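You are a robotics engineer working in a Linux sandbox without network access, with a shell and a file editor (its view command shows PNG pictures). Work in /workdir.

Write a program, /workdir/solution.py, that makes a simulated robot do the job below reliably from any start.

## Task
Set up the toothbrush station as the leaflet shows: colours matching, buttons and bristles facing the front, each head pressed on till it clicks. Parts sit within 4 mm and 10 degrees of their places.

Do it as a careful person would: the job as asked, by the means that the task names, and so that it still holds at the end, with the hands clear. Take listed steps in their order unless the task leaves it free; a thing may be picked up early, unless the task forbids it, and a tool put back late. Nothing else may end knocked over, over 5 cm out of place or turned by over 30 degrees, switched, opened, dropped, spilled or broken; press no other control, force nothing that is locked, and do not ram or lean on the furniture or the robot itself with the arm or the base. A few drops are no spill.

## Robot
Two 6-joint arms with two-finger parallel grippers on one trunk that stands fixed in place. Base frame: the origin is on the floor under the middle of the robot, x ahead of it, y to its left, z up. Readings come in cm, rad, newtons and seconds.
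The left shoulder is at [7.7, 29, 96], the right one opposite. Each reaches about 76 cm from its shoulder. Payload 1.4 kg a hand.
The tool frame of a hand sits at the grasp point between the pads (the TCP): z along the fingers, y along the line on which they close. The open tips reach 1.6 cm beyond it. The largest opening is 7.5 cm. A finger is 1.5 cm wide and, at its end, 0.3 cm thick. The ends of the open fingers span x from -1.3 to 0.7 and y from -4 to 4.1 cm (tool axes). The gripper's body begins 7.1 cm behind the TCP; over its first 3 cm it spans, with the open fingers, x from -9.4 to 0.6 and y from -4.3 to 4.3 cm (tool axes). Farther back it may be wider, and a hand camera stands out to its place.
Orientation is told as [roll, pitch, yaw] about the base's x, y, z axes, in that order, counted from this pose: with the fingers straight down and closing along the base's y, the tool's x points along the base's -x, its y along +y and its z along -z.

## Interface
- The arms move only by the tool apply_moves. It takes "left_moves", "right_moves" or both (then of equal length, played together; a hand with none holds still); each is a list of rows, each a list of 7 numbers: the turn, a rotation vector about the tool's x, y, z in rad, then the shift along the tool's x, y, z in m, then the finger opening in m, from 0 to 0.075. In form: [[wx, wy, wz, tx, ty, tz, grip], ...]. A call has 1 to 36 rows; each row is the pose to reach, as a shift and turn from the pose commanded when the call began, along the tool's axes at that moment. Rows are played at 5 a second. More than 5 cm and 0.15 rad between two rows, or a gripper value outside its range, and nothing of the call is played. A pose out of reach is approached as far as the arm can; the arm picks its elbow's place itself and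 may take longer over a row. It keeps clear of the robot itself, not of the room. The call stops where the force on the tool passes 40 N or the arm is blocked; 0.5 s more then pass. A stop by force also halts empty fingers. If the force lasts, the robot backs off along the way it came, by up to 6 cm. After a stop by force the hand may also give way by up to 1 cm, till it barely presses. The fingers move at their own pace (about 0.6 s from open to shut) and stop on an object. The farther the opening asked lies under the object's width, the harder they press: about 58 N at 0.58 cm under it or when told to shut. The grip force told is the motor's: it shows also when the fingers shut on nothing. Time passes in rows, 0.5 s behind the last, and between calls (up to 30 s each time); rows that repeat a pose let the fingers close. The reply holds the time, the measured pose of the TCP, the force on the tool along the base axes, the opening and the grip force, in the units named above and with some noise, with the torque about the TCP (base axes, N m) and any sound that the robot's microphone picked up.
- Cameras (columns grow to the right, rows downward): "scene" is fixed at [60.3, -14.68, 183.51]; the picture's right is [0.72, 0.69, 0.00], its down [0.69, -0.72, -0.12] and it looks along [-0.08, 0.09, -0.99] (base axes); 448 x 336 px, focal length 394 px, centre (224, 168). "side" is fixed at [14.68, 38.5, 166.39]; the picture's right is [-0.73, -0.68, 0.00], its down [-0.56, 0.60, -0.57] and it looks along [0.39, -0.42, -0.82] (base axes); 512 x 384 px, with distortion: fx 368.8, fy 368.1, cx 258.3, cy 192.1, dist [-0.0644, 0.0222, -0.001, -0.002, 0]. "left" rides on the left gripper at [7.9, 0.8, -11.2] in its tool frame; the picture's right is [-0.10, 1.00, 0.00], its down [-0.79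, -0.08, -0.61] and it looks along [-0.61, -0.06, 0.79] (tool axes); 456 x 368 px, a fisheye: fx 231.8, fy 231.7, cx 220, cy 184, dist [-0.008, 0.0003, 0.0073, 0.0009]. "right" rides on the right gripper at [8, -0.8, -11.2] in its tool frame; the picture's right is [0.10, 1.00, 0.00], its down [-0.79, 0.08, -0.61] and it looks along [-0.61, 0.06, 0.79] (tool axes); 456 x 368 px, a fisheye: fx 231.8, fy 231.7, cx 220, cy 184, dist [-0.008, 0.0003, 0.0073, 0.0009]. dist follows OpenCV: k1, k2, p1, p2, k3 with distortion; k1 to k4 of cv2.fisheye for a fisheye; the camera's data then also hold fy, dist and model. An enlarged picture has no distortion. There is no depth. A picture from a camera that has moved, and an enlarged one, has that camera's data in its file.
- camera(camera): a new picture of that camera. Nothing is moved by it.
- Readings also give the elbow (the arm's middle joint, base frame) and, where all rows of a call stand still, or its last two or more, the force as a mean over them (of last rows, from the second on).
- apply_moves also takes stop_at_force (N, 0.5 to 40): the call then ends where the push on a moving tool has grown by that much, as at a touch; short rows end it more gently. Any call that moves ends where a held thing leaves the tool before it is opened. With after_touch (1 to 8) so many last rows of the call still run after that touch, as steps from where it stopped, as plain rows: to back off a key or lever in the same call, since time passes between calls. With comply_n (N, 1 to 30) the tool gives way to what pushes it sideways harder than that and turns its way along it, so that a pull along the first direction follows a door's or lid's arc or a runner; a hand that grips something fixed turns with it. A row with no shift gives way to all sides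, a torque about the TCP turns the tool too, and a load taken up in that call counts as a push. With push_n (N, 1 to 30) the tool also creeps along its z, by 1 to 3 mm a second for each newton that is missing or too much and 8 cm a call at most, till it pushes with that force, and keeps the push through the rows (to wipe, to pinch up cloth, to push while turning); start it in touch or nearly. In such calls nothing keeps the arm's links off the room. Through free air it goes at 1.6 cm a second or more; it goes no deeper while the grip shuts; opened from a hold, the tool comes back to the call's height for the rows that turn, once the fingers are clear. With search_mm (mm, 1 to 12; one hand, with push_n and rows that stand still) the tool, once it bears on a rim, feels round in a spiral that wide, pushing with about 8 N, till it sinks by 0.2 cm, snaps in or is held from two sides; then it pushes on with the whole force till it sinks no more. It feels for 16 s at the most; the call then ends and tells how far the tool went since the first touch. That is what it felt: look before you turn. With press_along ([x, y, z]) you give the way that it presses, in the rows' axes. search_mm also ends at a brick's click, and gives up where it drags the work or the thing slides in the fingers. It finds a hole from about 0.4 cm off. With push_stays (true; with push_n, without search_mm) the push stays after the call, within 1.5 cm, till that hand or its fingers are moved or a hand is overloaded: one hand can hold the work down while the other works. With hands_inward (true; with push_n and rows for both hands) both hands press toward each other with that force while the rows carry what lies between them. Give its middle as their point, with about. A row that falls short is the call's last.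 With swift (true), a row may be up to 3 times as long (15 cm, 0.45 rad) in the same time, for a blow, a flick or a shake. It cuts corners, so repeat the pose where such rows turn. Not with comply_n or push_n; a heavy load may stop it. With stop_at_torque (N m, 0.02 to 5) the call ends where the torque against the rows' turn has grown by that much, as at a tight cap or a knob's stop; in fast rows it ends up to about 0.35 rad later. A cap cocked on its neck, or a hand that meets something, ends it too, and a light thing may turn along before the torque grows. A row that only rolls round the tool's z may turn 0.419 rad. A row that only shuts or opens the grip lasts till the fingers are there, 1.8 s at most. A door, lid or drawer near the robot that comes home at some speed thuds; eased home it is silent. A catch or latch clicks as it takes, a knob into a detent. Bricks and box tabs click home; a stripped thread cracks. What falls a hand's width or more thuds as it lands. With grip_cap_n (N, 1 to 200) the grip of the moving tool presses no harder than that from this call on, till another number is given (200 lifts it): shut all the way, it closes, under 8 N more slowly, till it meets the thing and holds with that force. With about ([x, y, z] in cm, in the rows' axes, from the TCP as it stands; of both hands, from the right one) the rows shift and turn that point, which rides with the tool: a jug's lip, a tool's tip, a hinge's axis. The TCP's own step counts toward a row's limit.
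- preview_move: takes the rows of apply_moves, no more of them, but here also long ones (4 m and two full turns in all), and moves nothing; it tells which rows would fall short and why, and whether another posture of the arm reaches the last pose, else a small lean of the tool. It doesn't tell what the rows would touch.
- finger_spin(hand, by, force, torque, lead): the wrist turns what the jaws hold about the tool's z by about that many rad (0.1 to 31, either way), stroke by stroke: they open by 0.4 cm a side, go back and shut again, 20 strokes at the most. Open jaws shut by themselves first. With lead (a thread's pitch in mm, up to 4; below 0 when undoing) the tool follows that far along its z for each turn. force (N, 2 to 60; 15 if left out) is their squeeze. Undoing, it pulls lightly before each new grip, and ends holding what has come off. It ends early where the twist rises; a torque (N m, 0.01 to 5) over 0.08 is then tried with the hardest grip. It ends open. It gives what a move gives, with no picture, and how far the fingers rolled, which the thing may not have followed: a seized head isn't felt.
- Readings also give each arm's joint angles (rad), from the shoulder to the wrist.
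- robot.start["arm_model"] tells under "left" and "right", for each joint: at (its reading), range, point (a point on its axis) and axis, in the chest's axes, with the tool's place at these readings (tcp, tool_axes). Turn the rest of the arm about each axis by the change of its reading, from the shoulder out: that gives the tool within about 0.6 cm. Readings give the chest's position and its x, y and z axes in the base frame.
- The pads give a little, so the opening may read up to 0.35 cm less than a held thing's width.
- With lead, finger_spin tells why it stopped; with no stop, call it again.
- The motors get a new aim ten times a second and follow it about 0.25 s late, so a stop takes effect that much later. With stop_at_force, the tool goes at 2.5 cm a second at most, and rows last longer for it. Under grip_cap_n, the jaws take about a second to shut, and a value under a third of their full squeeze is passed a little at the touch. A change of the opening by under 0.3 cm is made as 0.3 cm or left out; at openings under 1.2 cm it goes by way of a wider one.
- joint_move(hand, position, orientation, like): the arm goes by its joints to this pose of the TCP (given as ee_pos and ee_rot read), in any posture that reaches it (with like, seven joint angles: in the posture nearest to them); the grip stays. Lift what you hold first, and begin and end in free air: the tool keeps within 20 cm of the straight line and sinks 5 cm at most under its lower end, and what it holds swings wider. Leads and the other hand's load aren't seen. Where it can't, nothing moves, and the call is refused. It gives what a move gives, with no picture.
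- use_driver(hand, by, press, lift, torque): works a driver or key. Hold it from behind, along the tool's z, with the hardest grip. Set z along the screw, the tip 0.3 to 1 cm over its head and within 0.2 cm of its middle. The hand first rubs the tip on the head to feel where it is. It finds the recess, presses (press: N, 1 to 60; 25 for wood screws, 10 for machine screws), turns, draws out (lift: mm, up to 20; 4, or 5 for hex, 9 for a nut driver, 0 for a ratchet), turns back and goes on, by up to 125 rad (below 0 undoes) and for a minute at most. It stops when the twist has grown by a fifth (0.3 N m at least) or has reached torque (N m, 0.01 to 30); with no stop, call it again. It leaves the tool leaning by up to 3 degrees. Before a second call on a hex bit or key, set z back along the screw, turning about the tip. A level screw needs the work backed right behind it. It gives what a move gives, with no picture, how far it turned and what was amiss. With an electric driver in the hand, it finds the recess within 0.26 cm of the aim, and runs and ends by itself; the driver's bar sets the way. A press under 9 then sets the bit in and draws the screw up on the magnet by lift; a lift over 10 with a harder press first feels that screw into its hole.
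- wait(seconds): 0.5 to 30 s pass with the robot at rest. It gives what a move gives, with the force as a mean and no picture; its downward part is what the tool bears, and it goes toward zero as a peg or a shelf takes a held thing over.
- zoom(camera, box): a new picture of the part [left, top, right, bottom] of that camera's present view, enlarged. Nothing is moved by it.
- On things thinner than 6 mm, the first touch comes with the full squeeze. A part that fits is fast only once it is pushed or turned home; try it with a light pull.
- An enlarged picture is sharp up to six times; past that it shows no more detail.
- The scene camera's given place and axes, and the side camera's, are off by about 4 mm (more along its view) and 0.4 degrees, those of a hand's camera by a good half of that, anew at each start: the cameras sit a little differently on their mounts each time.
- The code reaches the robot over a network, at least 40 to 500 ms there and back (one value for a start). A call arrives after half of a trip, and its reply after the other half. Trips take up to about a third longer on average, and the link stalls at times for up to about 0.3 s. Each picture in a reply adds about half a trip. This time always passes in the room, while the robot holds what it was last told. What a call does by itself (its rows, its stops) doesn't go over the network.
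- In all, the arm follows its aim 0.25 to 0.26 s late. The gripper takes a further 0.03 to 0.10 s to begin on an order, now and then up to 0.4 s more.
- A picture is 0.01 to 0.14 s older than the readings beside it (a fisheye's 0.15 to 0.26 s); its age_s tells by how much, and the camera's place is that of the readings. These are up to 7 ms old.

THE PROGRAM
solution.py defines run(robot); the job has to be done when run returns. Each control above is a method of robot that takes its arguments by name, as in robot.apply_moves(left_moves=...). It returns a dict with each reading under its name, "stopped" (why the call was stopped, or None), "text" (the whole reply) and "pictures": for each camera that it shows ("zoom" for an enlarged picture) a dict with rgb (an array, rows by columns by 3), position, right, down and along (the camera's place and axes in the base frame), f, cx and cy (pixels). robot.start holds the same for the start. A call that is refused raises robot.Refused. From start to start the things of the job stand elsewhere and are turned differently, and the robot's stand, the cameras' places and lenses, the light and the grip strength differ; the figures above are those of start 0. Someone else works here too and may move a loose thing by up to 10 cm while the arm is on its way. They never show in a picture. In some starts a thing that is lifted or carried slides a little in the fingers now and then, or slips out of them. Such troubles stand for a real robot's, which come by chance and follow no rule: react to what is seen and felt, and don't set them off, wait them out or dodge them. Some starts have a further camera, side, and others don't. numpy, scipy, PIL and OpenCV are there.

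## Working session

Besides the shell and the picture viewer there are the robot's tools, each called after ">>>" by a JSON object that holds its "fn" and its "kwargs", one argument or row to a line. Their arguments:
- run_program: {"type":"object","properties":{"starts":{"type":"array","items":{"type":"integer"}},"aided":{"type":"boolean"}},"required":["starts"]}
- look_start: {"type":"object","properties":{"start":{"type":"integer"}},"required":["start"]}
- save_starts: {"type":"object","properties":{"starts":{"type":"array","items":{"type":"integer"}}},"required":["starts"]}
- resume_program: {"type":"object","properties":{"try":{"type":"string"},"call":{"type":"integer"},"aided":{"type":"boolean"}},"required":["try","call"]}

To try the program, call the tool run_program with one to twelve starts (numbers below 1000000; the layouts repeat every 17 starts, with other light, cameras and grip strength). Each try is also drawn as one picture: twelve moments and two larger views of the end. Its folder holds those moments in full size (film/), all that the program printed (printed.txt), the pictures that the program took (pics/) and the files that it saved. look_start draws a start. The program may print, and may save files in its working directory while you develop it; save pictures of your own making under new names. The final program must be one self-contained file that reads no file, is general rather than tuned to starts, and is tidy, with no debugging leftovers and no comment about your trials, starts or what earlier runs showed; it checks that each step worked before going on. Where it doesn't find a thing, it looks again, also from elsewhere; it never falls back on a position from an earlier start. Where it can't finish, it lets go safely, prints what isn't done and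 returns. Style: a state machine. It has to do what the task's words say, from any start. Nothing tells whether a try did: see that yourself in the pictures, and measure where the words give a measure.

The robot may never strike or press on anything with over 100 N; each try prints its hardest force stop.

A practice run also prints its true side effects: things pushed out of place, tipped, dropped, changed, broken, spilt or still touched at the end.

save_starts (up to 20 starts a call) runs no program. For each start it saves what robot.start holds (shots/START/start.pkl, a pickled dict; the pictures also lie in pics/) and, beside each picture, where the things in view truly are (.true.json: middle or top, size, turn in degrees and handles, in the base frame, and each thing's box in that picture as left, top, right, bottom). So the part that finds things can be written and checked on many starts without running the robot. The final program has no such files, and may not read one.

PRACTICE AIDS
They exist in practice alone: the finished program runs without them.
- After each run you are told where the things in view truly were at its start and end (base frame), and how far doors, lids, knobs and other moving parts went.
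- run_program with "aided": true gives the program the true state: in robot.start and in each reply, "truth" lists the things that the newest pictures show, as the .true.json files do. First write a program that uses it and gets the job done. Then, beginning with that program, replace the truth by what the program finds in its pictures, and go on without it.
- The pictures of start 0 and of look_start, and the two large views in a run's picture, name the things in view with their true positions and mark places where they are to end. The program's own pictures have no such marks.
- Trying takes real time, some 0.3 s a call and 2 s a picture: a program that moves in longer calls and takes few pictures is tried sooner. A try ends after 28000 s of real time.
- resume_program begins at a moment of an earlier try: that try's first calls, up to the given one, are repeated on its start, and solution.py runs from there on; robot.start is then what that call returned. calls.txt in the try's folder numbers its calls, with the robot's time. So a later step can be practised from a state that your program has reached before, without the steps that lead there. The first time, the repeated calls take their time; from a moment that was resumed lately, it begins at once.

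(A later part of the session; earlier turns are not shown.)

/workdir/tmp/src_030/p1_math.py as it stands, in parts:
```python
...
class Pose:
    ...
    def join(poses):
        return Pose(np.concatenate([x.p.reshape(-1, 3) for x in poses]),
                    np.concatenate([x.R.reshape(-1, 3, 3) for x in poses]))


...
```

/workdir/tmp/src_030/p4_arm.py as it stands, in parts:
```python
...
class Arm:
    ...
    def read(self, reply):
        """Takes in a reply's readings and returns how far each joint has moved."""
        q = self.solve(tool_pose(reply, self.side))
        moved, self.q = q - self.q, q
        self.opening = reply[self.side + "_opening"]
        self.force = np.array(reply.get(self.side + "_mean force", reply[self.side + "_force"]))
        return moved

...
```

>>> {"fn": "run_program", "kwargs": {
  "starts": [84,91,92,93,94,95,96,97,98,99,100,101],
  "aided": true
}}

```text
start 84: the program ran to its end; ended at 1153 s after 647 calls; force stops 0; side effects: none; picture: runs/031_start84/film.png
truly, at the start (base frame, cm): toothbrush handle middle [48.0, 26.4, 77.0], turned -90.0 degrees; name ring middle [42.0, -19.5, 76.5], turned -90.0 degrees; toothbrush handle middle [48.0, 20.2, 77.0], turned -90.0 degrees; name ring middle [54.0, -19.5, 76.5], turned -90.0 degrees; toothbrush handle middle [48.0, 32.6, 77.0], turned -90.0 degrees; name ring middle [48.0, -19.5, 76.5], turned -90.0 degrees; sand timer middle [56.4, -30.2, 79.5], turned 16.0 degrees; rinsing beaker middle [34.9, -30.0, 78.4], turned 74.0 degrees; brush head middle [53.8, -26.0, 78.9], turned -80.0 degrees; brush head middle [47.8, -26.0, 78.9], turned -98.0 degrees; brush head middle [41.8, -26.0, 78.9], turned -86.0 degrees; bathroom door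 middle [0.0, 66.9, 99.9], turned to 0.0 degrees (shut 0.0, open 100.0)
truly, at the end (base frame, cm): toothbrush handle middle [47.7, 9.5, 84.3], turned -90.0 degrees; name ring middle [47.6, 9.5, 90.1], turned -22.0 degrees; toothbrush handle middle [47.5, 4.3, 84.3], turned -91.0 degrees; name ring middle [47.5, 4.3, 90.1], turned -21.0 degrees; toothbrush handle middle [47.6, -1.0, 84.3], turned -90.0 degrees; name ring middle [47.7, -0.9, 90.1], turned -47.0 degrees; sand timer middle [47.6, -5.4, 80.5], turned 93.0 degrees; rinsing beaker middle [47.6, -11.1, 80.6], turned 84.0 degrees; brush head middle [47.4, -0.9, 94.2], turned -90.0 degrees; brush head middle [47.3, 4.3, 94.2], turned -92.0 degrees; brush head middle [47.4, 9.5, 94.2], turned -94.0 degrees; bathroom door middle [0.0, 66.9, 99.9], turned to 0.0 degrees (shut 0.0, open 100.0)
truly, parts that move: bathroom door turns from 0 (shut) to 100 (open) degrees: 0 at the start, 0 to 0 on the way, 0 at the end
The station is set up.

start 91: the program ran to its end; ended at 1297 s after 678 calls; force stops 0; side effects: none; picture: runs/031_start91/film.png
truly, at the start (base frame, cm): toothbrush handle middle [43.0, 36.4, 77.0], turned -90.0 degrees; name ring middle [37.0, -9.5, 76.5], turned -90.0 degrees; toothbrush handle middle [43.0, 30.2, 77.0], turned -90.0 degrees; name ring middle [49.0, -9.5, 76.5], turned -90.0 degrees; toothbrush handle middle [43.0, 42.6, 77.0], turned -90.0 degrees; name ring middle [43.0, -9.5, 76.5], turned -90.0 degrees; sand timer middle [41.5, -24.4, 79.5], turned -146.0 degrees; rinsing beaker middle [59.9, -13.0, 78.4], turned -173.0 degrees; brush head middle [48.8, -16.0, 78.9], turned -80.0 degrees; brush head middle [42.8, -16.0, 78.9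], turned -98.0 degrees; brush head middle [36.8, -16.0, 78.9], turned -86.0 degrees; toothbrush station middle [42.0, 9.0, 76.7], turned -90.0 degrees; toothbrush board middle [43.0, 9.0, 75.4], turned -90.0 degrees
truly, at the end (base frame, cm): toothbrush handle middle [42.6, 19.5, 84.3], turned -90.0 degrees; name ring middle [42.6, 19.5, 90.1], turned -87.0 degrees; toothbrush handle middle [42.6, 14.4, 84.3], turned -90.0 degrees; name ring middle [42.6, 14.4, 90.1], turned -41.0 degrees; toothbrush handle middle [42.7, 9.1, 84.3], turned -90.0 degrees; name ring middle [42.7, 9.1, 90.1], turned -68.0 degrees; sand timer middle [42.6, 4.5, 80.5], turned -72.0 degrees; rinsing beaker middle [42.5, -1.0, 80.6], turned -72.0 degrees; brush head middle [42.4, 14.4, 94.2], turned -89.0 degrees; brush head middle [42.5, 9.1, 94.2], turned -90.0 degrees; brush head middle [42.4, 19.5, 94.2], turned -90.0 degrees
The station is set up.

start 92: the program ran to its end; ended at 1022 s after 670 calls; force stops 0; side effects: none; picture: runs/031_start92/film.png
truly, at the start (base frame, cm): toothbrush handle middle [48.0, 26.4, 77.0], turned -90.0 degrees; name ring middle [42.0, -19.5, 76.5], turned -90.0 degrees; toothbrush handle middle [48.0, 20.2, 77.0], turned -90.0 degrees; name ring middle [54.0, -19.5, 76.5], turned -90.0 degrees; toothbrush handle middle [48.0, 32.6, 77.0], turned -90.0 degrees; name ring middle [48.0, -19.5, 76.5], turned -90.0 degrees; sand timer middle [34.2, -31.4, 78.3], turned -40.0 degrees; rinsing beaker middle [66.8, -29.3, 76.7], turned -84.0 degrees; brush head middle [53.8, -26.0, 78.9], turned -80.0 degrees; brush head middle [47.8, -26.0, 78.9], turned -98.0 degrees; brush head middle [41.8, -26.0, 78.9],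 turned -86.0 degrees; toothbrush station middle [47.0, -1.0, 76.7], turned -90.0 degrees; toothbrush board middle [48.0, -1.0, 75.4], turned -90.0 degrees
truly, at the end (base frame, cm): toothbrush handle middle [47.7, 9.5, 84.3], turned -91.0 degrees; name ring middle [47.6, 9.5, 90.1], turned -128.0 degrees; toothbrush handle middle [47.7, 4.3, 84.3], turned -91.0 degrees; name ring middle [47.7, 4.3, 90.1], turned -83.0 degrees; toothbrush handle middle [47.7, -0.9, 84.3], turned -91.0 degrees; name ring middle [47.7, -0.9, 90.1], turned -60.0 degrees; sand timer middle [47.6, -5.4, 80.5], turned 114.0 degrees; rinsing beaker middle [47.6, -10.9, 80.6], turned 13.0 degrees; brush head middle [47.5, -0.9, 94.2], turned -91.0 degrees; brush head middle [47.4, 9.5, 94.2], turned -90.0 degrees; brush head middle [47.5, 4.3, 94.2], turned -89.0 degrees; bathroom door middle [0.0, 66.9, 99.9], turned to 0.0 degrees (shut 0.0, open 100.0)
truly, parts that move: bathroom door turns from 0 (shut) to 100 (open) degrees: 0 at the start, 0 to 0 on the way, 0 at the end
The station is set up.

start 93: the program ran to its end; ended at 1297 s after 768 calls; force stops 0; side effects: none; picture: runs/031_start93/film.png
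truly, at the start (base frame, cm): toothbrush handle middle [58.0, 26.4, 77.0], turned -90.0 degrees; name ring middle [52.0, -19.5, 76.5], turned -90.0 degrees; toothbrush handle middle [58.0, 20.2, 77.0], turned -90.0 degrees; name ring middle [64.0, -19.5, 76.5], turned -90.0 degrees; toothbrush handle middle [58.0, 32.6, 77.0], turned -90.0 degrees; name ring middle [58.0, -19.5, 76.5], turned -90.0 degrees; sand timer middle [44.5, -29.0, 78.3], turned 19.0 degrees; rinsing beaker middle [65.6, -34.2, 79.6], turned 5.0 degrees; brush head middle [63.8, -26.0, 78.9], turned -80.0 degrees; brush head middle [57.8, -26.0, 78.9], turned -98.0 degrees; brush head middle [51.8, -26.0, 78.9], turned -86.0 degrees; bathroom door middle [10.0, 66.9, 99.9], turned to 0.0 degrees (shut 0.0, open 100.0)
truly, at the end (base frame, cm): toothbrush handle middle [57.7, 9.5, 84.3], turned -89.0 degrees; name ring middle [57.7, 9.5, 90.1], turned -23.0 degrees; toothbrush handle middle [57.6, 4.2, 84.3], turned -90.0 degrees; name ring middle [57.6, 4.2, 90.1], turned -67.0 degrees; toothbrush handle middle [57.6, -0.9, 84.3], turned -90.0 degrees; name ring middle [57.6, -0.9, 90.1], turned -34.0 degrees; sand timer middle [57.6, -5.5, 80.5], turned 122.0 degrees; rinsing beaker middle [57.6, -11.0, 80.6], turned 145.0 degrees; brush head middle [57.4, -0.9, 94.2], turned -88.0 degrees; brush head middle [57.4, 4.2, 94.2], turned -94.0 degrees; brush head middle [57.5, 9.5, 94.2], turned -87.0 degrees; bathroom door middle [10.0, 66.9, 99.9], turned to 0.0 degrees (shut 0.0, open 100.0)
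truly, parts that move: bathroom door turns from 0 (shut) to 100 (open) degrees: 0 at the start, 0 to 0 on the way, 0 at the end
The station is set up.

start 94: the program ran to its end; ended at 1119 s after 725 calls; force stops 0; side effects: none; picture: runs/031_start94/film.png
truly, at the start (base frame, cm): toothbrush handle middle [48.0, 26.4, 77.0], turned -90.0 degrees; name ring middle [42.0, -19.5, 76.5], turned -90.0 degrees; toothbrush handle middle [48.0, 20.2, 77.0], turned -90.0 degrees; name ring middle [54.0, -19.5, 76.5], turned -90.0 degrees; toothbrush handle middle [48.0, 32.6, 77.0], turned -90.0 degrees; name ring middle [48.0, -19.5, 76.5], turned -90.0 degrees; sand timer middle [60.3, -21.7, 78.3], turned -4.0 degrees; rinsing beaker middle [38.6, -32.1, 79.6], turned 14.0 degrees; brush head middle [53.8, -26.0, 78.9], turned -80.0 degrees; brush head middle [47.8, -26.0, 78.9], turned -98.0 degrees; brush head middle [41.8, -26.0, 78.9], turned -86.0 degrees; toothbrush station middle [47.0, -1.0, 76.7], turned -90.0 degrees; toothbrush board middle [48.0, -1.0, 75.4], turned -90.0 degrees
truly, at the end (base frame, cm): toothbrush handle middle [47.6, 9.5, 84.3], turned -92.0 degrees; name ring middle [47.6, 9.5, 90.1], turned -14.0 degrees; toothbrush handle middle [47.6, 4.2, 84.3], turned -85.0 degrees; name ring middle [47.6, 4.2, 90.1], turned -47.0 degrees; toothbrush handle middle [47.7, -0.8, 84.3], turned -90.0 degrees; name ring middle [47.6, -0.8, 90.1], turned -34.0 degrees; sand timer middle [47.6, -5.4, 80.5], turned 118.0 degrees; rinsing beaker middle [47.6, -11.1, 80.6], turned 1.0 degrees; brush head middle [47.3, 9.5, 94.2], turned -90.0 degrees; brush head middle [47.4, 4.2, 94.2], turned -90.0 degrees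; brush head middle [47.5, -0.8, 94.2], turned -93.0 degrees; bathroom door middle [0.0, 66.9, 99.9], turned to 0.0 degrees (shut 0.0, open 100.0)
truly, parts that move: bathroom door turns from 0 (shut) to 100 (open) degrees: 0 at the start, 0 to 0 on the way, 0 at the end
Setback: the timer is not where it was
The station is set up.

start 95: the program ran to its end; ended at 1219 s after 768 calls; force stops 0; side effects: none; picture: runs/031_start95/film.png
truly, at the start (base frame, cm): toothbrush handle middle [48.0, 31.4, 77.0], turned -90.0 degrees; name ring middle [42.0, -14.5, 76.5], turned -90.0 degrees; toothbrush handle middle [48.0, 25.2, 77.0], turned -90.0 degrees; name ring middle [54.0, -14.5, 76.5], turned -90.0 degrees; toothbrush handle middle [48.0, 37.6, 77.0], turned -90.0 degrees; name ring middle [48.0, -14.5, 76.5], turned -90.0 degrees; sand timer middle [51.1, -26.0, 79.5], turned 61.0 degrees; rinsing beaker middle [33.7, -16.7, 78.4], turned 9.0 degrees; brush head middle [53.8, -21.0, 78.9], turned -80.0 degrees; brush head middle [47.8, -21.0, 78.9], turned -98.0 degrees; brush head middle [41.8, -21.0, 78.9], turned -86.0 degrees; toothbrush station middle [47.0, 4.0, 76.7], turned -90.0 degrees; toothbrush board middle [48.0, 4.0, 75.4], turned -90.0 degrees
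truly, at the end (base frame, cm): toothbrush handle middle [47.5, 14.5, 84.3], turned -91.0 degrees; name ring middle [47.5, 14.5, 90.1], turned -85.0 degrees; toothbrush handle middle [47.7, 9.3, 84.3], turned -91.0 degrees; name ring middle [47.7, 9.3, 90.1], turned -41.0 degrees; toothbrush handle middle [47.7, 4.1, 84.3], turned -90.0 degrees; name ring middle [47.7, 4.1, 90.1], turned -29.0 degrees; sand timer middle [47.7, -0.5, 80.5], turned 157.0 degrees; rinsing beaker middle [47.5, -6.0, 80.6], turned 135.0 degrees; brush head middle [47.5, 4.1, 94.2], turned -87.0 degrees; brush head middle [47.5, 9.3, 94.2], turned -90.0 degrees; brush head middle [47.3, 14.5, 94.2], turned -88.0 degrees; bathroom door middle [0.0, 71.9, 99.9], turned to 0.0 degrees (shut 0.0, open 100.0)
truly, parts that move: bathroom door turns from 0 (shut) to 100 (open) degrees: 0 at the start, 0 to 0 on the way, 0 at the end
Setback: the beaker is not where it was
The station is set up.

start 96: the program ran to its end; ended at 1227 s after 806 calls; force stops 0; side effects: none; picture: runs/031_start96/film.png
truly, at the start (base frame, cm): toothbrush handle middle [53.0, 41.4, 77.0], turned -90.0 degrees; name ring middle [47.0, -4.5, 76.5], turned -90.0 degrees; toothbrush handle middle [53.0, 35.2, 77.0], turned -90.0 degrees; name ring middle [59.0, -4.5, 76.5], turned -90.0 degrees; toothbrush handle middle [53.0, 47.6, 77.0], turned -90.0 degrees; name ring middle [53.0, -4.5, 76.5], turned -90.0 degrees; sand timer middle [38.7, -8.3, 75.1], turned -90.0 degrees; rinsing beaker middle [51.4, -16.6, 79.6], turned -103.0 degrees; brush head middle [58.8, -11.0, 78.9], turned -80.0 degrees; brush head middle [52.8, -11.0, 78.9], turned -98.0 degrees; brush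 head middle [46.8, -11.0, 78.9], turned -86.0 degrees; toothbrush station middle [52.0, 14.0, 76.7], turned -90.0 degrees; toothbrush board middle [53.0, 14.0, 75.4], turned -90.0 degrees
truly, at the end (base frame, cm): toothbrush handle middle [52.6, 24.4, 84.3], turned -90.0 degrees; name ring middle [52.6, 24.4, 90.1], turned -115.0 degrees; toothbrush handle middle [52.7, 19.3, 84.3], turned -91.0 degrees; name ring middle [52.7, 19.3, 90.1], turned -50.0 degrees; toothbrush handle middle [52.6, 14.1, 84.3], turned -90.0 degrees; name ring middle [52.6, 14.1, 90.1], turned -138.0 degrees; sand timer middle [52.7, 9.5, 80.5], turned 115.0 degrees; rinsing beaker middle [52.6, 3.9, 80.6], turned 10.0 degrees; brush head middle [52.4, 14.1, 94.2], turned -91.0 degrees; brush head middle [52.5, 19.3, 94.2], turned -86.0 degrees; brush head middle [52.4, 24.4, 94.2], turned -90.0 degrees
The station is set up.

start 97: the program ran to its end; ended at 1395 s after 849 calls; force stops 0; side effects: none; picture: runs/031_start97/film.png
truly, at the start (base frame, cm): toothbrush handle middle [48.0, 31.4, 77.0], turned -90.0 degrees; name ring middle [42.0, -14.5, 76.5], turned -90.0 degrees; toothbrush handle middle [48.0, 25.2, 77.0], turned -90.0 degrees; name ring middle [54.0, -14.5, 76.5], turned -90.0 degrees; toothbrush handle middle [48.0, 37.6, 77.0], turned -90.0 degrees; name ring middle [48.0, -14.5, 76.5], turned -90.0 degrees; sand timer middle [33.0, -11.8, 75.1], turned -91.0 degrees; rinsing beaker middle [66.2, -17.2, 76.7], turned -91.0 degrees; brush head middle [53.8, -21.0, 78.9], turned -80.0 degrees; brush head middle [47.8, -21.0, 78.9], turned -98.0 degrees; brush head middle [41.8, -21.0, 78.9], turned -86.0 degrees; toothbrush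 station middle [47.0, 4.0, 76.7], turned -90.0 degrees; toothbrush board middle [48.0, 4.0, 75.4], turned -90.0 degrees
truly, at the end (base frame, cm): toothbrush handle middle [47.6, 14.5, 84.3], turned -90.0 degrees; name ring middle [47.6, 14.5, 90.1], turned -143.0 degrees; toothbrush handle middle [47.6, 9.2, 84.3], turned -90.0 degrees; name ring middle [47.6, 9.2, 90.1], turned -54.0 degrees; toothbrush handle middle [47.7, 4.1, 84.3], turned -93.0 degrees; name ring middle [47.7, 4.1, 90.1], turned -46.0 degrees; sand timer middle [47.7, -0.5, 80.5], turned -86.0 degrees; rinsing beaker middle [47.6, -5.9, 80.6], turned -78.0 degrees; brush head middle [47.5, 4.1, 94.2], turned -88.0 degrees; brush head middle [47.4, 9.2, 94.2], turned -91.0 degrees; brush head middle [47.4, 14.5, 94.2], turned -91.0 degrees; bathroom door middle [0.0, 71.9, 99.9], turned to 0.0 degrees (shut 0.0, open 100.0)
truly, parts that move: bathroom door turns from 0 (shut) to 100 (open) degrees: 0 at the start, 0 to 0 on the way, 0 at the end
Setback: stopped in row 8 (left hand): the held thing left the tool; the commanded pose is now the measured one
The station is set up.

start 98: the program ran to its end; ended at 921 s after 632 calls; force stops 0; side effects: none; picture: runs/031_start98/film.png
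truly, at the start (base frame, cm): toothbrush handle middle [43.0, 36.4, 77.0], turned -90.0 degrees; name ring middle [37.0, -9.5, 76.5], turned -90.0 degrees; toothbrush handle middle [43.0, 30.2, 77.0], turned -90.0 degrees; name ring middle [49.0, -9.5, 76.5], turned -90.0 degrees; toothbrush handle middle [43.0, 42.6, 77.0], turned -90.0 degrees; name ring middle [43.0, -9.5, 76.5], turned -90.0 degrees; sand timer middle [45.1, -25.7, 79.5], turned -46.0 degrees; rinsing beaker middle [34.0, -22.2, 79.6], turned -36.0 degrees; brush head middle [48.8, -16.0, 78.9], turned -80.0 degrees; brush head middle [42.8, -16.0, 78.9], turned -98.0 degrees; brush head middle [36.8, -16.0, 78.9], turned -86.0 degrees; toothbrush station middle [42.0, 9.0, 76.7], turned -90.0 degrees; toothbrush board middle [43.0, 9.0, 75.4], turned -90.0 degrees; toothbrush leaflet middle [67.1, 20.6, 87.3], turned -95.0 degrees
truly, at the end (base frame, cm): toothbrush handle middle [43.0, 19.5, 84.3], turned -90.0 degrees; name ring middle [43.0, 19.4, 90.1], turned -146.0 degrees; toothbrush handle middle [42.9, 14.2, 84.3], turned -91.0 degrees; name ring middle [42.9, 14.2, 90.1], turned -118.0 degrees; toothbrush handle middle [42.8, 9.1, 84.3], turned -90.0 degrees; name ring middle [42.9, 9.1, 90.1], turned -150.0 degrees; sand timer middle [42.8, 4.5, 80.5], turned 61.0 degrees; rinsing beaker middle [42.7, -1.0, 80.6], turned 18.0 degrees; brush head middle [42.6, 14.2, 94.2], turned -89.0 degrees; brush head middle [42.7, 19.5, 94.2], turned -92.0 degrees; brush head middle [42.6, 9.1, 94.2], turned -91.0 degrees
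The station is set up.

start 99: the program ran to its end; ended at 1363 s after 791 calls; force stops 0; side effects: none; picture: runs/031_start99/film.png
truly, at the start (base frame, cm): toothbrush handle middle [48.0, 31.4, 77.0], turned -90.0 degrees; name ring middle [42.0, -14.5, 76.5], turned -90.0 degrees; toothbrush handle middle [48.0, 25.2, 77.0], turned -90.0 degrees; name ring middle [54.0, -14.5, 76.5], turned -90.0 degrees; toothbrush handle middle [48.0, 37.6, 77.0], turned -90.0 degrees; name ring middle [48.0, -14.5, 76.5], turned -90.0 degrees; sand timer middle [55.5, -30.6, 79.5], turned 45.0 degrees; rinsing beaker middle [46.8, -31.1, 79.6], turned -179.0 degrees; brush head middle [53.8, -21.0, 78.9], turned -80.0 degrees; brush head middle [47.8, -21.0, 78.9], turned -98.0 degrees; brush head middle [41.8, -21.0, 78.9], turned -86.0 degrees; toothbrush station middle [47.0, 4.0, 76.7], turned -90.0 degrees; toothbrush board middle [48.0, 4.0, 75.4], turned -90.0 degrees
truly, at the end (base frame, cm): toothbrush handle middle [47.6, 14.6, 84.3], turned -90.0 degrees; name ring middle [47.5, 14.6, 90.1], turned -138.0 degrees; toothbrush handle middle [47.6, 9.3, 84.3], turned -89.0 degrees; name ring middle [47.6, 9.3, 90.1], turned -46.0 degrees; toothbrush handle middle [47.7, 4.1, 84.3], turned -90.0 degrees; name ring middle [47.7, 4.1, 90.1], turned -44.0 degrees; sand timer middle [47.6, -0.4, 80.5], turned 174.0 degrees; rinsing beaker middle [47.6, -6.0, 80.6], turned -3.0 degrees; brush head middle [47.4, 9.3, 94.2], turned -90.0 degrees; brush head middle [47.5, 4.1, 94.2], turned -90.0 degrees; brush head middle [47.4, 14.6, 94.2], turned -91.0 degrees; bathroom door middle [0.0, 71.9, 99.9], turned to 0.0 degrees (shut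 0.0, open 100.0)
truly, parts that move: bathroom door turns from 0 (shut) to 100 (open) degrees: 0 at the start, 0 to 0 on the way, 0 at the end
Setback: stopped in row 6 (left hand): the held thing left the tool; the commanded pose is now the measured one
Setback: stopped in row 7 (right hand): the held thing left the tool; the commanded pose is now the measured one
The station is set up.

start 100: the program ran to its end; ended at 1188 s after 765 calls; force stops 0; side effects: none; picture: runs/031_start100/film.png
truly, at the start (base frame, cm): toothbrush handle middle [53.0, 26.4, 77.0], turned -90.0 degrees; name ring middle [47.0, -19.5, 76.5], turned -90.0 degrees; toothbrush handle middle [53.0, 20.2, 77.0], turned -90.0 degrees; name ring middle [59.0, -19.5, 76.5], turned -90.0 degrees; toothbrush handle middle [53.0, 32.6, 77.0], turned -90.0 degrees; name ring middle [53.0, -19.5, 76.5], turned -90.0 degrees; sand timer middle [49.2, -30.7, 79.5], turned -98.0 degrees; rinsing beaker middle [40.1, -34.1, 78.4], turned 12.0 degrees; brush head middle [58.8, -26.0, 78.9], turned -80.0 degrees; brush head middle [52.8, -26.0, 78.9], turned -98.0 degrees; brush head middle [46.8, -26.0, 78.9], turned -86.0 degrees; toothbrush station middle [52.0, -1.0, 76.7], turned -90.0 degrees; toothbrush board middle [53.0, -1.0, 75.4], turned -90.0 degrees
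truly, at the end (base frame, cm): toothbrush handle middle [52.6, 9.5, 84.3], turned -90.0 degrees; name ring middle [52.6, 9.5, 90.1], turned -78.0 degrees; toothbrush handle middle [52.6, 4.2, 84.3], turned -89.0 degrees; name ring middle [52.6, 4.2, 90.1], turned -35.0 degrees; toothbrush handle middle [52.7, -0.9, 84.3], turned -91.0 degrees; name ring middle [52.6, -0.9, 90.1], turned 7.0 degrees; sand timer middle [52.6, -5.5, 80.5], turned 9.0 degrees; rinsing beaker middle [52.7, -11.0, 80.6], turned 8.0 degrees; brush head middle [52.4, -0.9, 94.2], turned -91.0 degrees; brush head middle [52.4, 4.2, 94.2], turned -93.0 degrees; brush head middle [52.4, 9.5, 94.2], turned -91.0 degrees; bathroom door middle [5.0, 66.9, 99.9], turned to 0.0 degrees (shut 0.0, open 100.0)
truly, parts that move: bathroom door turns from 0 (shut) to 100 (open) degrees: 0 at the start, 0 to 0 on the way, 0 at the end
The station is set up.

start 101: the program ran to its end; ended at 1077 s after 661 calls; force stops 0; side effects: none; picture: runs/031_start101/film.png
truly, at the start (base frame, cm): toothbrush handle middle [48.0, 26.4, 77.0], turned -90.0 degrees; name ring middle [42.0, -19.5, 76.5], turned -90.0 degrees; toothbrush handle middle [48.0, 20.2, 77.0], turned -90.0 degrees; name ring middle [54.0, -19.5, 76.5], turned -90.0 degrees; toothbrush handle middle [48.0, 32.6, 77.0], turned -90.0 degrees; name ring middle [48.0, -19.5, 76.5], turned -90.0 degrees; sand timer middle [56.4, -30.2, 79.5], turned 16.0 degrees; rinsing beaker middle [34.9, -30.0, 78.4], turned 74.0 degrees; brush head middle [53.8, -26.0, 78.9], turned -80.0 degrees; brush head middle [47.8, -26.0, 78.9], turned -98.0 degrees; brush head middle [41.8, -26.0, 78.9], turned -86.0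 degrees; toothbrush station middle [47.0, -1.0, 76.7], turned -90.0 degrees; toothbrush board middle [48.0, -1.0, 75.4], turned -90.0 degrees
truly, at the end (base frame, cm): toothbrush handle middle [47.7, 9.5, 84.3], turned -90.0 degrees; name ring middle [47.7, 9.5, 90.1], turned -73.0 degrees; toothbrush handle middle [47.7, 4.3, 84.3], turned -90.0 degrees; name ring middle [47.7, 4.3, 90.1], turned -7.0 degrees; toothbrush handle middle [47.7, -0.9, 84.3], turned -91.0 degrees; name ring middle [47.7, -0.9, 90.1], turned -69.0 degrees; sand timer middle [47.7, -5.4, 80.5], turned 158.0 degrees; rinsing beaker middle [47.6, -11.0, 80.6], turned -115.0 degrees; brush head middle [47.4, 4.3, 94.2], turned -90.0 degrees; brush head middle [47.5, -0.9, 94.2], turned -89.0 degrees; brush head middle [47.5, 9.5, 94.2], turned -95.0 degrees; bathroom door middle [0.0, 66.9, 99.9], turned to 0.0 degrees (shut 0.0, open 100.0)
truly, parts that move: bathroom door turns from 0 (shut) to 100 (open) degrees: 0 at the start, 0 to 0 on the way, 0 at the end
Setback: the teal handle is not where it was
The station is set up.
```

```bash
cd /workdir && cp -r src tmp/src_031 && cat fq.py | head -30; python3 sn.py 031 2>&1 | tail -15; grep -n -i "station" runs/031_start98/log.txt | head -20; cat sm.py | head -30
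```

```text
import pickle,sys,numpy as np
np.set_printoptions(precision=3,suppress=True,linewidth=200)
d=sys.argv[1]; F=pickle.load(open(d+'/forces.pkl','rb')); S=pickle.load(open(d+'/start.pkl','rb'))
print(np.array(S['arm_model']['left']['range'])[[0,1,3,4,5,6]].T)
for f in F:
    if int(sys.argv[2])<=f[0]<=int(sys.argv[3]): print(f[0],f[1][0],'cmd',f[2],'q',f[3],'diff',f[2]-f[3],f[4],f[6])
36 no snap: []
max F before snap [ 7.9  11.05 13.25 14.9  16.2 ] steps [3. 4. 4. 5. 5.]
[(3, '031_start94', np.float64(11.8)), (3, '031_start95', np.float64(14.3)), (3, '031_start95', np.float64(14.8)), (4, '031_start100', np.float64(12.4)), (4, '031_start84', np.float64(14.0)), (4, '031_start93', np.float64(14.4)), (5, '031_start101', np.float64(14.6)), (5, '031_start94', np.float64(12.1)), (5, '031_start96', np.float64(12.8)), (5, '031_start97', np.float64(13.3))]
6:v002 #5 l f212 hand 0.30 1.05 station:0.93/0/83 *board:1.00/3/45 
11:v004 #10 r f212 hand 0.13 0.34 station:0.98/0/82 *board:1.00/2/48 
14:v005 #13 r f212 hand 0.34 0.77 *station:1.00/2/53 board:0.91/2/32 
15:v006 #14 r f378 hand 0.05 0.44 *station:1.00/1/98 board:1.00/2/37 
18:v007 #17 r f214 hand 0.16 0.89 *station:1.00/1/36 board:0.96/2/28 
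19:v008 #18 r f431 hand 0.05 0.09 *station:1.00/1/24 board:1.00/1/32 
22:v009 #21 r f212 hand 0.14 0.66 *station:0.97/2/68 board:1.00/3/45 
23:v010 #22 r f404 hand 0.03 0.09 *station:0.98/2/107 board:1.00/2/57 
26:v011 #25 r f214 hand 0.06 0.18 *station:0.97/2/77 board:0.87/2/39 
27:v012 #26 r f435 hand 0.00 0.00 *station:0.00/0/0 board:1.00/2/11 
30:v013 #29 r f212 hand 0.08 0.06 *station:1.00/1/32 board:1.00/2/27 
31:v014 #30 r f398 hand 0.02 0.07 *station:1.00/1/23 board:1.00/1/25 
35:v015 #34 l f214 hand 0.07 0.40 *station:0.99/1/70 board:0.95/1/37 
36:v016 #35 l f378 hand 0.02 0.07 *station:1.00/1/124 board:0.97/2/38 
39:v017 #38 l f215 hand 0.05 0.38 *station:1.00/1/57 board:1.00/2/32 
40:v018 #39 l f426 hand 0.03 0.04 *station:0.85/2/40 board:0.97/1/38 
43:v019 #42 l f213 hand 0.16 0.19 *station:0.90/2/70 board:0.94/2/48 
44:v020 #43 l f414 hand 0.04 0.07 *station:0.98/2/113 board:0.98/1/61 
47:v021 #46 l f213 hand 0.10 0.20 *station:0.94/2/77 board:0.83/2/48 
48:v022 #47 l f440 hand 0.00 0.00 *station:0.00/0/0 board:0.50/1/16 
# sm.py run : one-line summaries of all starts of a run
import sys,glob,re
for d in sorted(glob.glob('/workdir/runs/%03d_start*'%int(sys.argv[1])),key=lambda d:int(d.split('start')[1])):
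    L=open(d+'/log.txt').read(); n=int(d.split('start')[1]); out=[]
    for l in L.split('\n'):
        if l.startswith('   plan'): w=l.split(); out.append('%s/%s%s'%(w[1],w[2][0],'' if w[6]=='None' else '*'))
        elif 'SETBACK' in l: out.append('!['+('drop' if 'left the tool' in l else l[13:60])+']')
        elif 'Error' in l: out.append(l)
    print(n,'(L%d)'%(n%17),' '.join(out),'| searches',L.count('== SEARCH'),'aligns',L.count('== ALIGN'),'|',L.strip().split('\n')[-1][:40])
```

```bash
cd /workdir && python3 - <<'E'
import ast,glob,re,collections
src=''.join(open(f).read() for f in sorted(glob.glob('src/p*.py')))
t=ast.parse(src)
defs=set()
for n in ast.walk(t):
    if isinstance(n,(ast.FunctionDef,ast.ClassDef)): defs.add(n.name)
for n in t.body:
    if isinstance(n,ast.Assign):
        for x in ast.walk(n):
            if isinstance(x,ast.Name) and isinstance(x.ctx,ast.Store): defs.add(x.id)
    if isinstance(n,(ast.Import,ast.ImportFrom)):
        for a in n.names: defs.add((a.asname or a.name).split('.')[0])
for n in ast.walk(t):
    if isinstance(n,ast.Attribute) and isinstance(n.ctx,ast.Store): defs.add(n.attr)
for d in sorted(defs):
    c=len(re.findall(r'\b'+re.escape(d)+r'\b',src))
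    if c<2: print('unused',d)
# unused locals / args
for f in ast.walk(t):
    if isinstance(f,ast.FunctionDef):
        st={x.id for x in ast.walk(f) if isinstance(x,ast.Name) and isinstance(x.ctx,ast.Store)}|{a.arg for a in f.args.args}
        ld={x.id for x in ast.walk(f) if isinstance(x,ast.Name) and isinstance(x.ctx,ast.Load)}
        u=st-ld-{'_','self','cls'}
        if u: print(f.name,u)
print([i for i,l in enumerate(src.split('\n')) if len(l)>120])
print([l for l in src.split('\n') if 'print(' in l or 'open(' in l or 'truth' in l])
print([l for l in src.split('\n') if '#' in l and not l.strip().startswith('# --')])
E
```

```text
unused __len__
unused __matmul__
unused align
unused carry
unused fetch
unused finish
unused insert
unused plan
unused press
unused recover
unused release
unused review
unused survey
[]
['                print("Setback:", setback)', '        print("Not done: " + ", ".join(left) if left else "The station is set up.")']
['# Lengths are in cm. Vectors, rotations and poses may come singly or in arrays.', "# The kit's dimensions. A part's origin is the middle of its foot, its z axis points up when", "# it stands in its place, and its button or its bristles face its -x. The station's origin is", '# the middle of its top, and its front faces its -x.', '# hue (degrees), its leeway, and the saturation from which the colour counts at all and fully', "FOLD = np.array([0, 0, 0, 0.02, 0, 0])  # the camera meets the forearm just before the wrist's end", "# What the readings may be off by: the arm's foot, the joints' zeros, their sag per N m, the", "# camera's mount, play in the joints, and a rest that changes slowly with the posture.", "# A finger in the tool's axes: at each z, the x of its slanted edge and its thickness.", 'SLIDES = (1.5, 3.2)  # how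 far below its place in the fingers a part is also sought', '# For each kind of part: the heights on its axis where it may be held, the best of them, and how', '# far beyond the TCP its axis then lies.', '        # Style 0 holds it deep in the pads. The others use the very tips, which then stay clear', '        # of what it rests on: 1 if it lies, 2 if it is a ring that stands.', '# How far a thing may be from where it is thought to be: in the fingers, where it is only guessed,', '# where it was seen to rest, and on its seat.', "# Views that take in the table: the point looked at (from the station, y toward the arm's own", '# side) and the way the camera looks.', 'PRESS_FORCE, PRESS_LEAD = 32, 8.5  # with a much longer lead the robot takes the arm for blocked']
```

View /workdir/runs/031_start98/film.png

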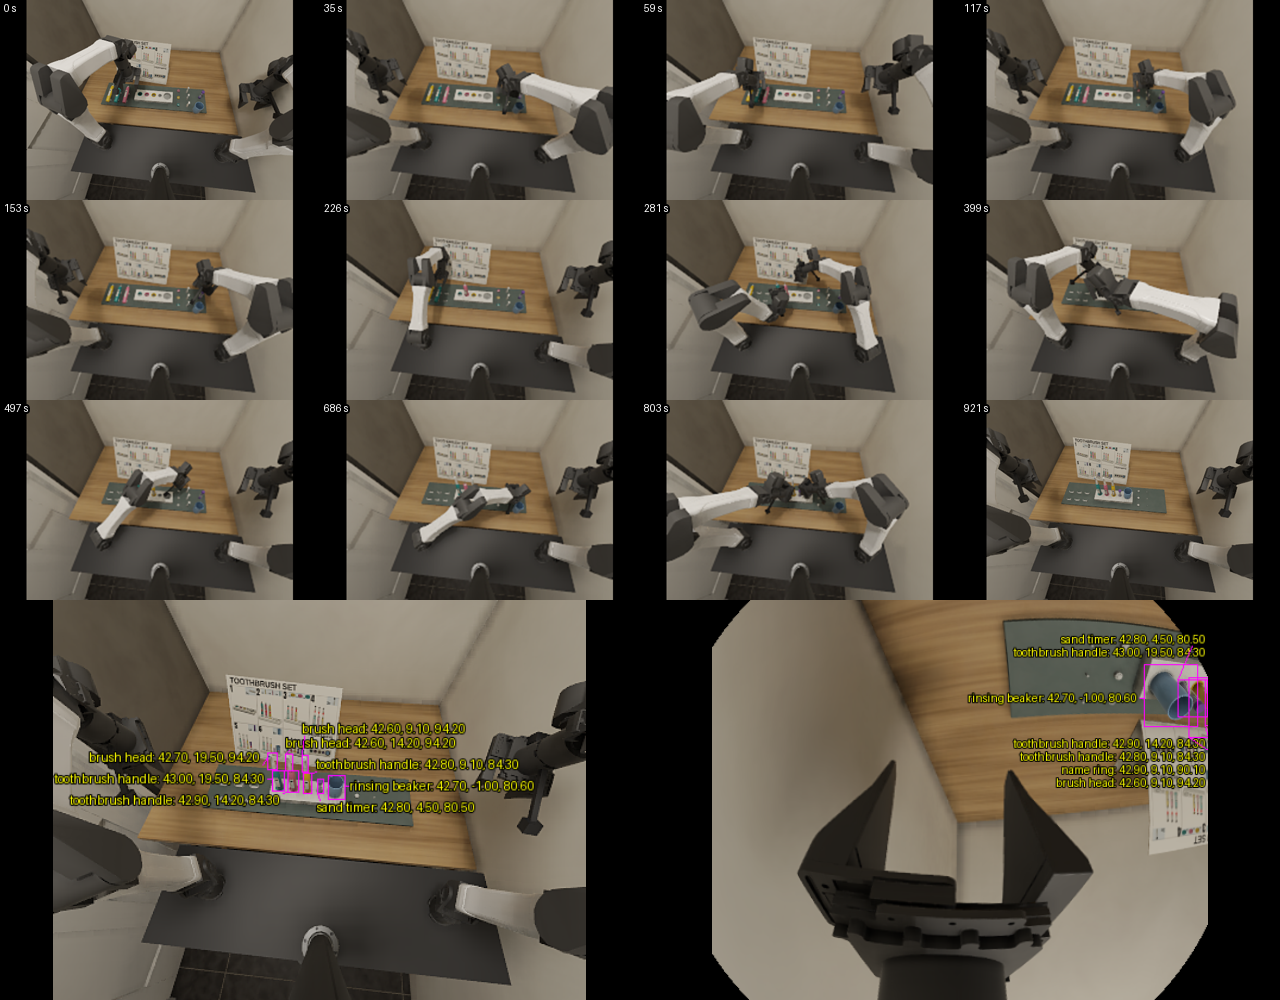

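```bash
cd /workdir && cat dev.py; ls runs/031_start98 | grep -v '^v' | head -30; python3 sm.py 31
```

```text
import pickle,time,traceback
np.set_printoptions(precision=2,suppress=True,linewidth=250)
LOG=open('log.txt','w'); STATE={'call':0,'pic':0,'truth':None,'t0':time.time(),'data':None,'M':{}}
def say(*a): print(*a,file=LOG,flush=True)
def short(n):
    w=n.split(); return w[0]+'-'+w[3][0] if len(w)>3 else w[0][0]+'H' if len(w)==2 else n
class Tap:
    def __init__(s,r): s.r=r; s.start=r.start; s.Refused=r.Refused
    def __getattr__(s,k):
        def f(**kw):
            r=getattr(s.r,k)(**kw); STATE['call']+=1; STATE['reply']=r
            if 'truth' in r and r.get('pictures'): STATE['truth']=r['truth']
            if k=='zoom': STATE['data']=r['pictures']['zoom']
            if k in('apply_moves','wait'):
                h='left' if 'left_moves' in kw else 'right'; rows=kw.get(h+'_moves',[[0]*7])
                extra={a:b for a,b in r.items() if not a.startswith(('left_','right_','chest','stopped in')) and 'allow a turn' not in a and a not in('t','text','pictures','stopped','truth')}
                say('  #%d t%.0f %s n%d d%.2f g%.2f'%(STATE['call'],r['t'],h[0],len(rows),100*norm(np.array(rows[-1][3:6])),100*rows[-1][6]),{a:b for a,b in kw.items() if 'moves' not in a} or '',np.array(r[h+'_ee_pos']),'F',np.array(r[h+'_force']),'op',r[h+'_opening'],r[h+'_grasp_force'],('STOP '+r['stopped'][:75]) if r['stopped'] else '',extra or '',('TEXT '+r['text'][-200:].replace('\n',' | ')) if 'click' in r['text'] or 'thud' in r['text'] else '')
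            return r
        return f
def snapshot(W):
    return dict(arms={h:(a.q.copy(),a.errors.copy(),a.opening) for h,a in W.arms.items()},cov=W.cov.astype(np.float32),slots=dict(W.slots),bodies=[(b.name,b.kind,b.colour,b.parent,b.local.p.copy(),b.local.R.copy(),b.sure) for b in W.bodies.values()])
_mi=Match.__init__
def _m_init(s,middle=None,information=None,pull=None,edges=(),good=(),blended=(),whole=1,surprise=0.0,marking=0.0):
    _mi(s,middle,information,pull,edges,good,blended,whole,surprise,marking); s.marking=marking; k=np.logical_or(good,np.logical_not(blended))
    s.edges,s.good,s.surprise=(edges[k],good[k],surprise) if len(edges) else ((),(),0)
Match.__init__=_m_init
TN={'handle':'toothbrush handle','ring':'name ring','head':'brush head','timer':'sand timer','beaker':'rinsing beaker'}
def versus(W,n):
    T=STATE['truth']; b=W.bodies.get(n)
    if not T or b is None or b.kind not in TN: return ''
    T=T['things'] if isinstance(T,dict) else T
    for t in T:
        if t['name']=='toothbrush station': STATE['st']=np.array(t['centre'])+(0,0,1.5)
    c=[t for t in T if t['name']==TN[b.kind]]
    if 'st' not in STATE or not c: return ''
    m=W.pose('station').into(W.middle(n))+STATE['st']; t=min(c,key=lambda t:norm(np.array(t['centre'])-m)); P=W.pose('station').inverse()@W.pose(n)
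    return 'T%s yaw %.0f/%.0f tilt %.0f/%.0f'%(np.round(10*(m-t['centre'])).astype(int),heading(P.R[:,0]),wrapped(t['yaw']+90),angle_between(P.axis,EZ),t['tilt'])
_wm=World.measure
def _measure(self,picture,arm,name,*a,**k):
    e=self.eye(arm); m=_wm(self,picture,arm,name,*a,**k); name=='fingers' and say('fingers',arm.side,'%.2f/%.1f/%d'%(m.quality,m.surprise,len(m.edges)),(arm.eye_in_hand()@arm.mount.inverse()).p); e2=picture.eye; picture.eye=e
    if len(m.edges): m.px=picture.project(m.edges.place)
    picture.eye=e2; STATE['M'][name]=m; return m
World.measure=_measure
_look=Rig.look
def _l(self,arm,points):
    p=_look(self,arm,points); STATE['pic']+=1; p.number=STATE['pic']
    d={k:v for k,v in STATE['data'].items() if k!='rgb'}
    pickle.dump((arm.side,STATE['call'],d,snapshot(self.world),STATE['truth']),open('s%03d.pkl'%p.number,'wb')); cv2.imwrite('s%03d.png'%p.number,STATE['data']['rgb'][:,:,::-1])
    return p
Rig.look=_l
_rm=Rig.measure
def _m(self,arm,p,names,*a,**k):
    W=self.world; before=arm.hand(); mid={n:W.middle(n)-W.pose('station').p for n in names if n in W.bodies and 'station' in W.bodies}
    STATE['M']=M={}; out=_rm(self,arm,p,names,*a,**k); d=before.to(arm.hand())
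    say('v%03d #%d'%(p.number,STATE['call']),arm.side[0],'f%d'%p.f,'hand %.2f %.2f'%(norm(d[:3]),np.degrees(norm(d[3:]))),' '.join('%s%s:%.2f/%.0f/%d'%('*'*(n in names),short(n),m.quality,m.surprise,len(m.edges)) for n,m in M.items() if len(m.edges) or n in names),' '.join('%s d%s %s'%(short(n),np.round(10*(W.middle(n)-W.pose('station').p-c),1),versus(W,n)) for n,c in mid.items() if n in W.bodies and n not in('station','board')))
    im=cv2.resize(np.uint8(np.clip(p.rgb[:,:,::-1]*255,0,255)),None,fx=1.5,fy=1.5,interpolation=cv2.INTER_CUBIC)
    for m in M.values():
        for u,g in zip(getattr(m,'px',()),m.good):
            cv2.circle(im,tuple(np.round(((u+.5)*1.5-.5)*16).astype(int)),16,((0,255,0) if m.ok else (255,255,0)) if g else (0,0,255),-1,cv2.LINE_AA,4)
    cv2.imwrite('v%03d.jpg'%p.number,im); return out
Rig.measure=_m
_send=Rig.send; FORCES=[]
def _s(self,arm,rows,**how):
    cmd=arm.solve(arm.chain(arm.told)[0]@rows[-1]); _send(self,arm,rows,**how); r=STATE['reply']; h=arm.side
    FORCES.append((STATE['call'],h,cmd,arm.q.copy(),r[h+'_force'],r.get(h+'_mean force'),r[h+'_torque'],r['stopped'])); return r
Rig.send=_s
def _wrap(name):
    f=getattr(Task,name)
    def g(self):
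        say('== %s'%name.upper(),'#%d'%STATE['call'],short(self.job.name) if self.job and name not in('choose','plan','finish') else '','cpu%.0f real%.0f'%(time.process_time(),time.time()-STATE['t0'])) if name!='choose' else 0
        try: r=f(self)
        except Setback as e: say('!!!! SETBACK',e); raise
        W=self.world; j=self.job
        if name=='plan' and r is State.FETCH:
            G=self.grasp; say('   plan',short(j.name),self.arm.side,'h%.1f p%.0f y%.0f'%(G.p[2],np.degrees(np.arctan2(norm(G.axis[:2]),-G.axis[2])),heading(G.R[:,1])-90),self.stopover and (self.stopover.p,self.stopover.axis))
        if name in('survey','search'):
            for b in W.parts():
                if name=='survey' or b is j.part: say('   ',short(b.name),b.sure,W.middle(b.name),W.pose(b.name).axis,W.pose(b.name).R[:,0])
        if name=='survey':
            for n in('table','station','board','leaflet'):
                if n in W.bodies: say('   ',n,W.pose(n).p,heading(W.pose(n).R[:,1])-90)
        if name in('align','insert','press','release') and j.name in W.bodies: say('   misfit',np.array(self.misfit(j)),10*self.offset(j.part,self.goal(j)),'doubt %.2f'%(10*W.doubt(j.name,j.base,W.pose(j.name).p)),self.sounds,j.part.sure)
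        if name=='fetch': say('   held',(j.part.local.inverse()).p,'planned',self.grasp.p,np.degrees(self.grasp.to(j.part.local.inverse())[3:]))
        if name=='review':
            say('   ',short(j.name),self.done(j),j.name in W.bodies and (np.array(self.misfit(j)),self.yaws(j)))
        return r
    setattr(Task,name,g)
for _st in State:
    if _st is not State.END: _wrap(_st.name.lower())
_nudge=Worker.nudge
def _n(self,arm,hand,**how):
    r=_nudge(self,arm,hand,**how); b=self.planner.load(arm)
    if b: say('      off',10*(self.world.pose(b.name).p-(hand@b.local).p),'rot',np.degrees(hand.to(arm.hand())[3:]))
    return r
Worker.nudge=_n
_run=run
def run(robot):
    pickle.dump(dict(robot.start),open('start.pkl','wb'))
    try: _run(Tap(robot))
    except Exception: say(traceback.format_exc()); raise
    finally: pickle.dump(FORCES,open('forces.pkl','wb')); say('real',time.time()-STATE['t0'],'cpu',time.process_time())
calls.txt
film
film.png
forces.pkl
log.txt
pics
printed.txt
s001.pkl
s001.png
s002.pkl
s002.png
s003.pkl
s003.png
s004.pkl
s004.png
s005.pkl
s005.png
s006.pkl
s006.png
s007.pkl
s007.png
s008.pkl
s008.png
s009.pkl
s009.png
s010.pkl
s010.png
s011.pkl
s011.png
s012.pkl
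84 (L16) pH/l tH/l yH/l ring-t/r ring-y/r ring-p/r head-t/l head-p/r head-y/r timer/r beaker/r | searches 11 aligns 11 | real 1102.8310339450836 cpu 141.73780734
91 (L6) pH/l tH/l yH/l ring-t/l ring-y/l ring-p/l head-t/l head-y/r head-p/r timer/r beaker/r* beaker/r | searches 12 aligns 11 | real 1175.8536665439606 cpu 144.04552124
92 (L7) pH/l tH/l yH/l ring-t/l ring-y/r ring-p/r head-p/r head-t/r head-y/r timer/r beaker/r* beaker/r | searches 12 aligns 11 | real 1056.9026103019714 cpu 144.61648938
93 (L8) pH/l* pH/l tH/l* tH/l yH/l* yH/l ring-t/l ring-y/r ring-p/r head-t/r head-p/r head-y/r timer/r beaker/r | searches 14 aligns 12 | real 1209.545376777649 cpu 159.128115894
94 (L9) pH/l tH/l yH/l ring-t/r ring-y/r ring-p/r head-y/l head-p/r head-t/r timer/r ![the timer is not where it was] timer/r beaker/r | searches 13 aligns 15 | real 1129.7027251720428 cpu 156.00218629
95 (L10) pH/l tH/l tH/l yH/l ring-t/l ring-y/r ring-p/r head-t/r head-p/r head-y/r timer/r beaker/r ![the beaker is not where it was] beaker/r | searches 13 aligns 12 | real 1197.9437279701233 cpu 160.98078089
96 (L11) pH/l* pH/l tH/l* tH/l yH/l* yH/l ring-t/l ring-y/l ring-p/l head-t/l head-p/l head-y/l timer/l beaker/r | searches 16 aligns 14 | real 1192.0112187862396 cpu 166.00667688
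97 (L12) pH/l ![drop] pH/l* pH/l pH/r tH/l yH/l ring-t/l ring-y/r ring-p/r head-t/l head-p/r head-y/r timer/r* timer/r beaker/r* beaker/r | searches 16 aligns 13 | real 1306.4605703353882 cpu 210.80429508
98 (L13) pH/l tH/l yH/l ring-t/l ring-y/l ring-p/l head-y/l head-t/l head-p/l timer/r beaker/r | searches 11 aligns 11 | real 1011.596134185791 cpu 139.505073669
99 (L14) pH/l tH/l* tH/l ![drop] tH/l yH/l ring-t/l ring-y/r ring-p/r head-t/l head-y/r ![drop] head-y/l* head-y/l head-p/r timer/r beaker/r | searches 18 aligns 11 | real 1245.7649734020233 cpu 181.29070662
100 (L15) pH/l* pH/l tH/l* tH/l yH/l* yH/r ring-t/r ring-y/r ring-p/r head-t/l head-p/r head-y/r timer/r beaker/r | searches 14 aligns 14 | real 1173.1220755577087 cpu 169.92922000
101 (L16) pH/l tH/l yH/l ring-t/r ring-y/r ring-p/r head-t/l head-y/r tH/l ![the teal handle is not where it was] head-p/r timer/r beaker/r | searches 12 aligns 11 | real 1070.5578305721283 cpu 151.56822693
```

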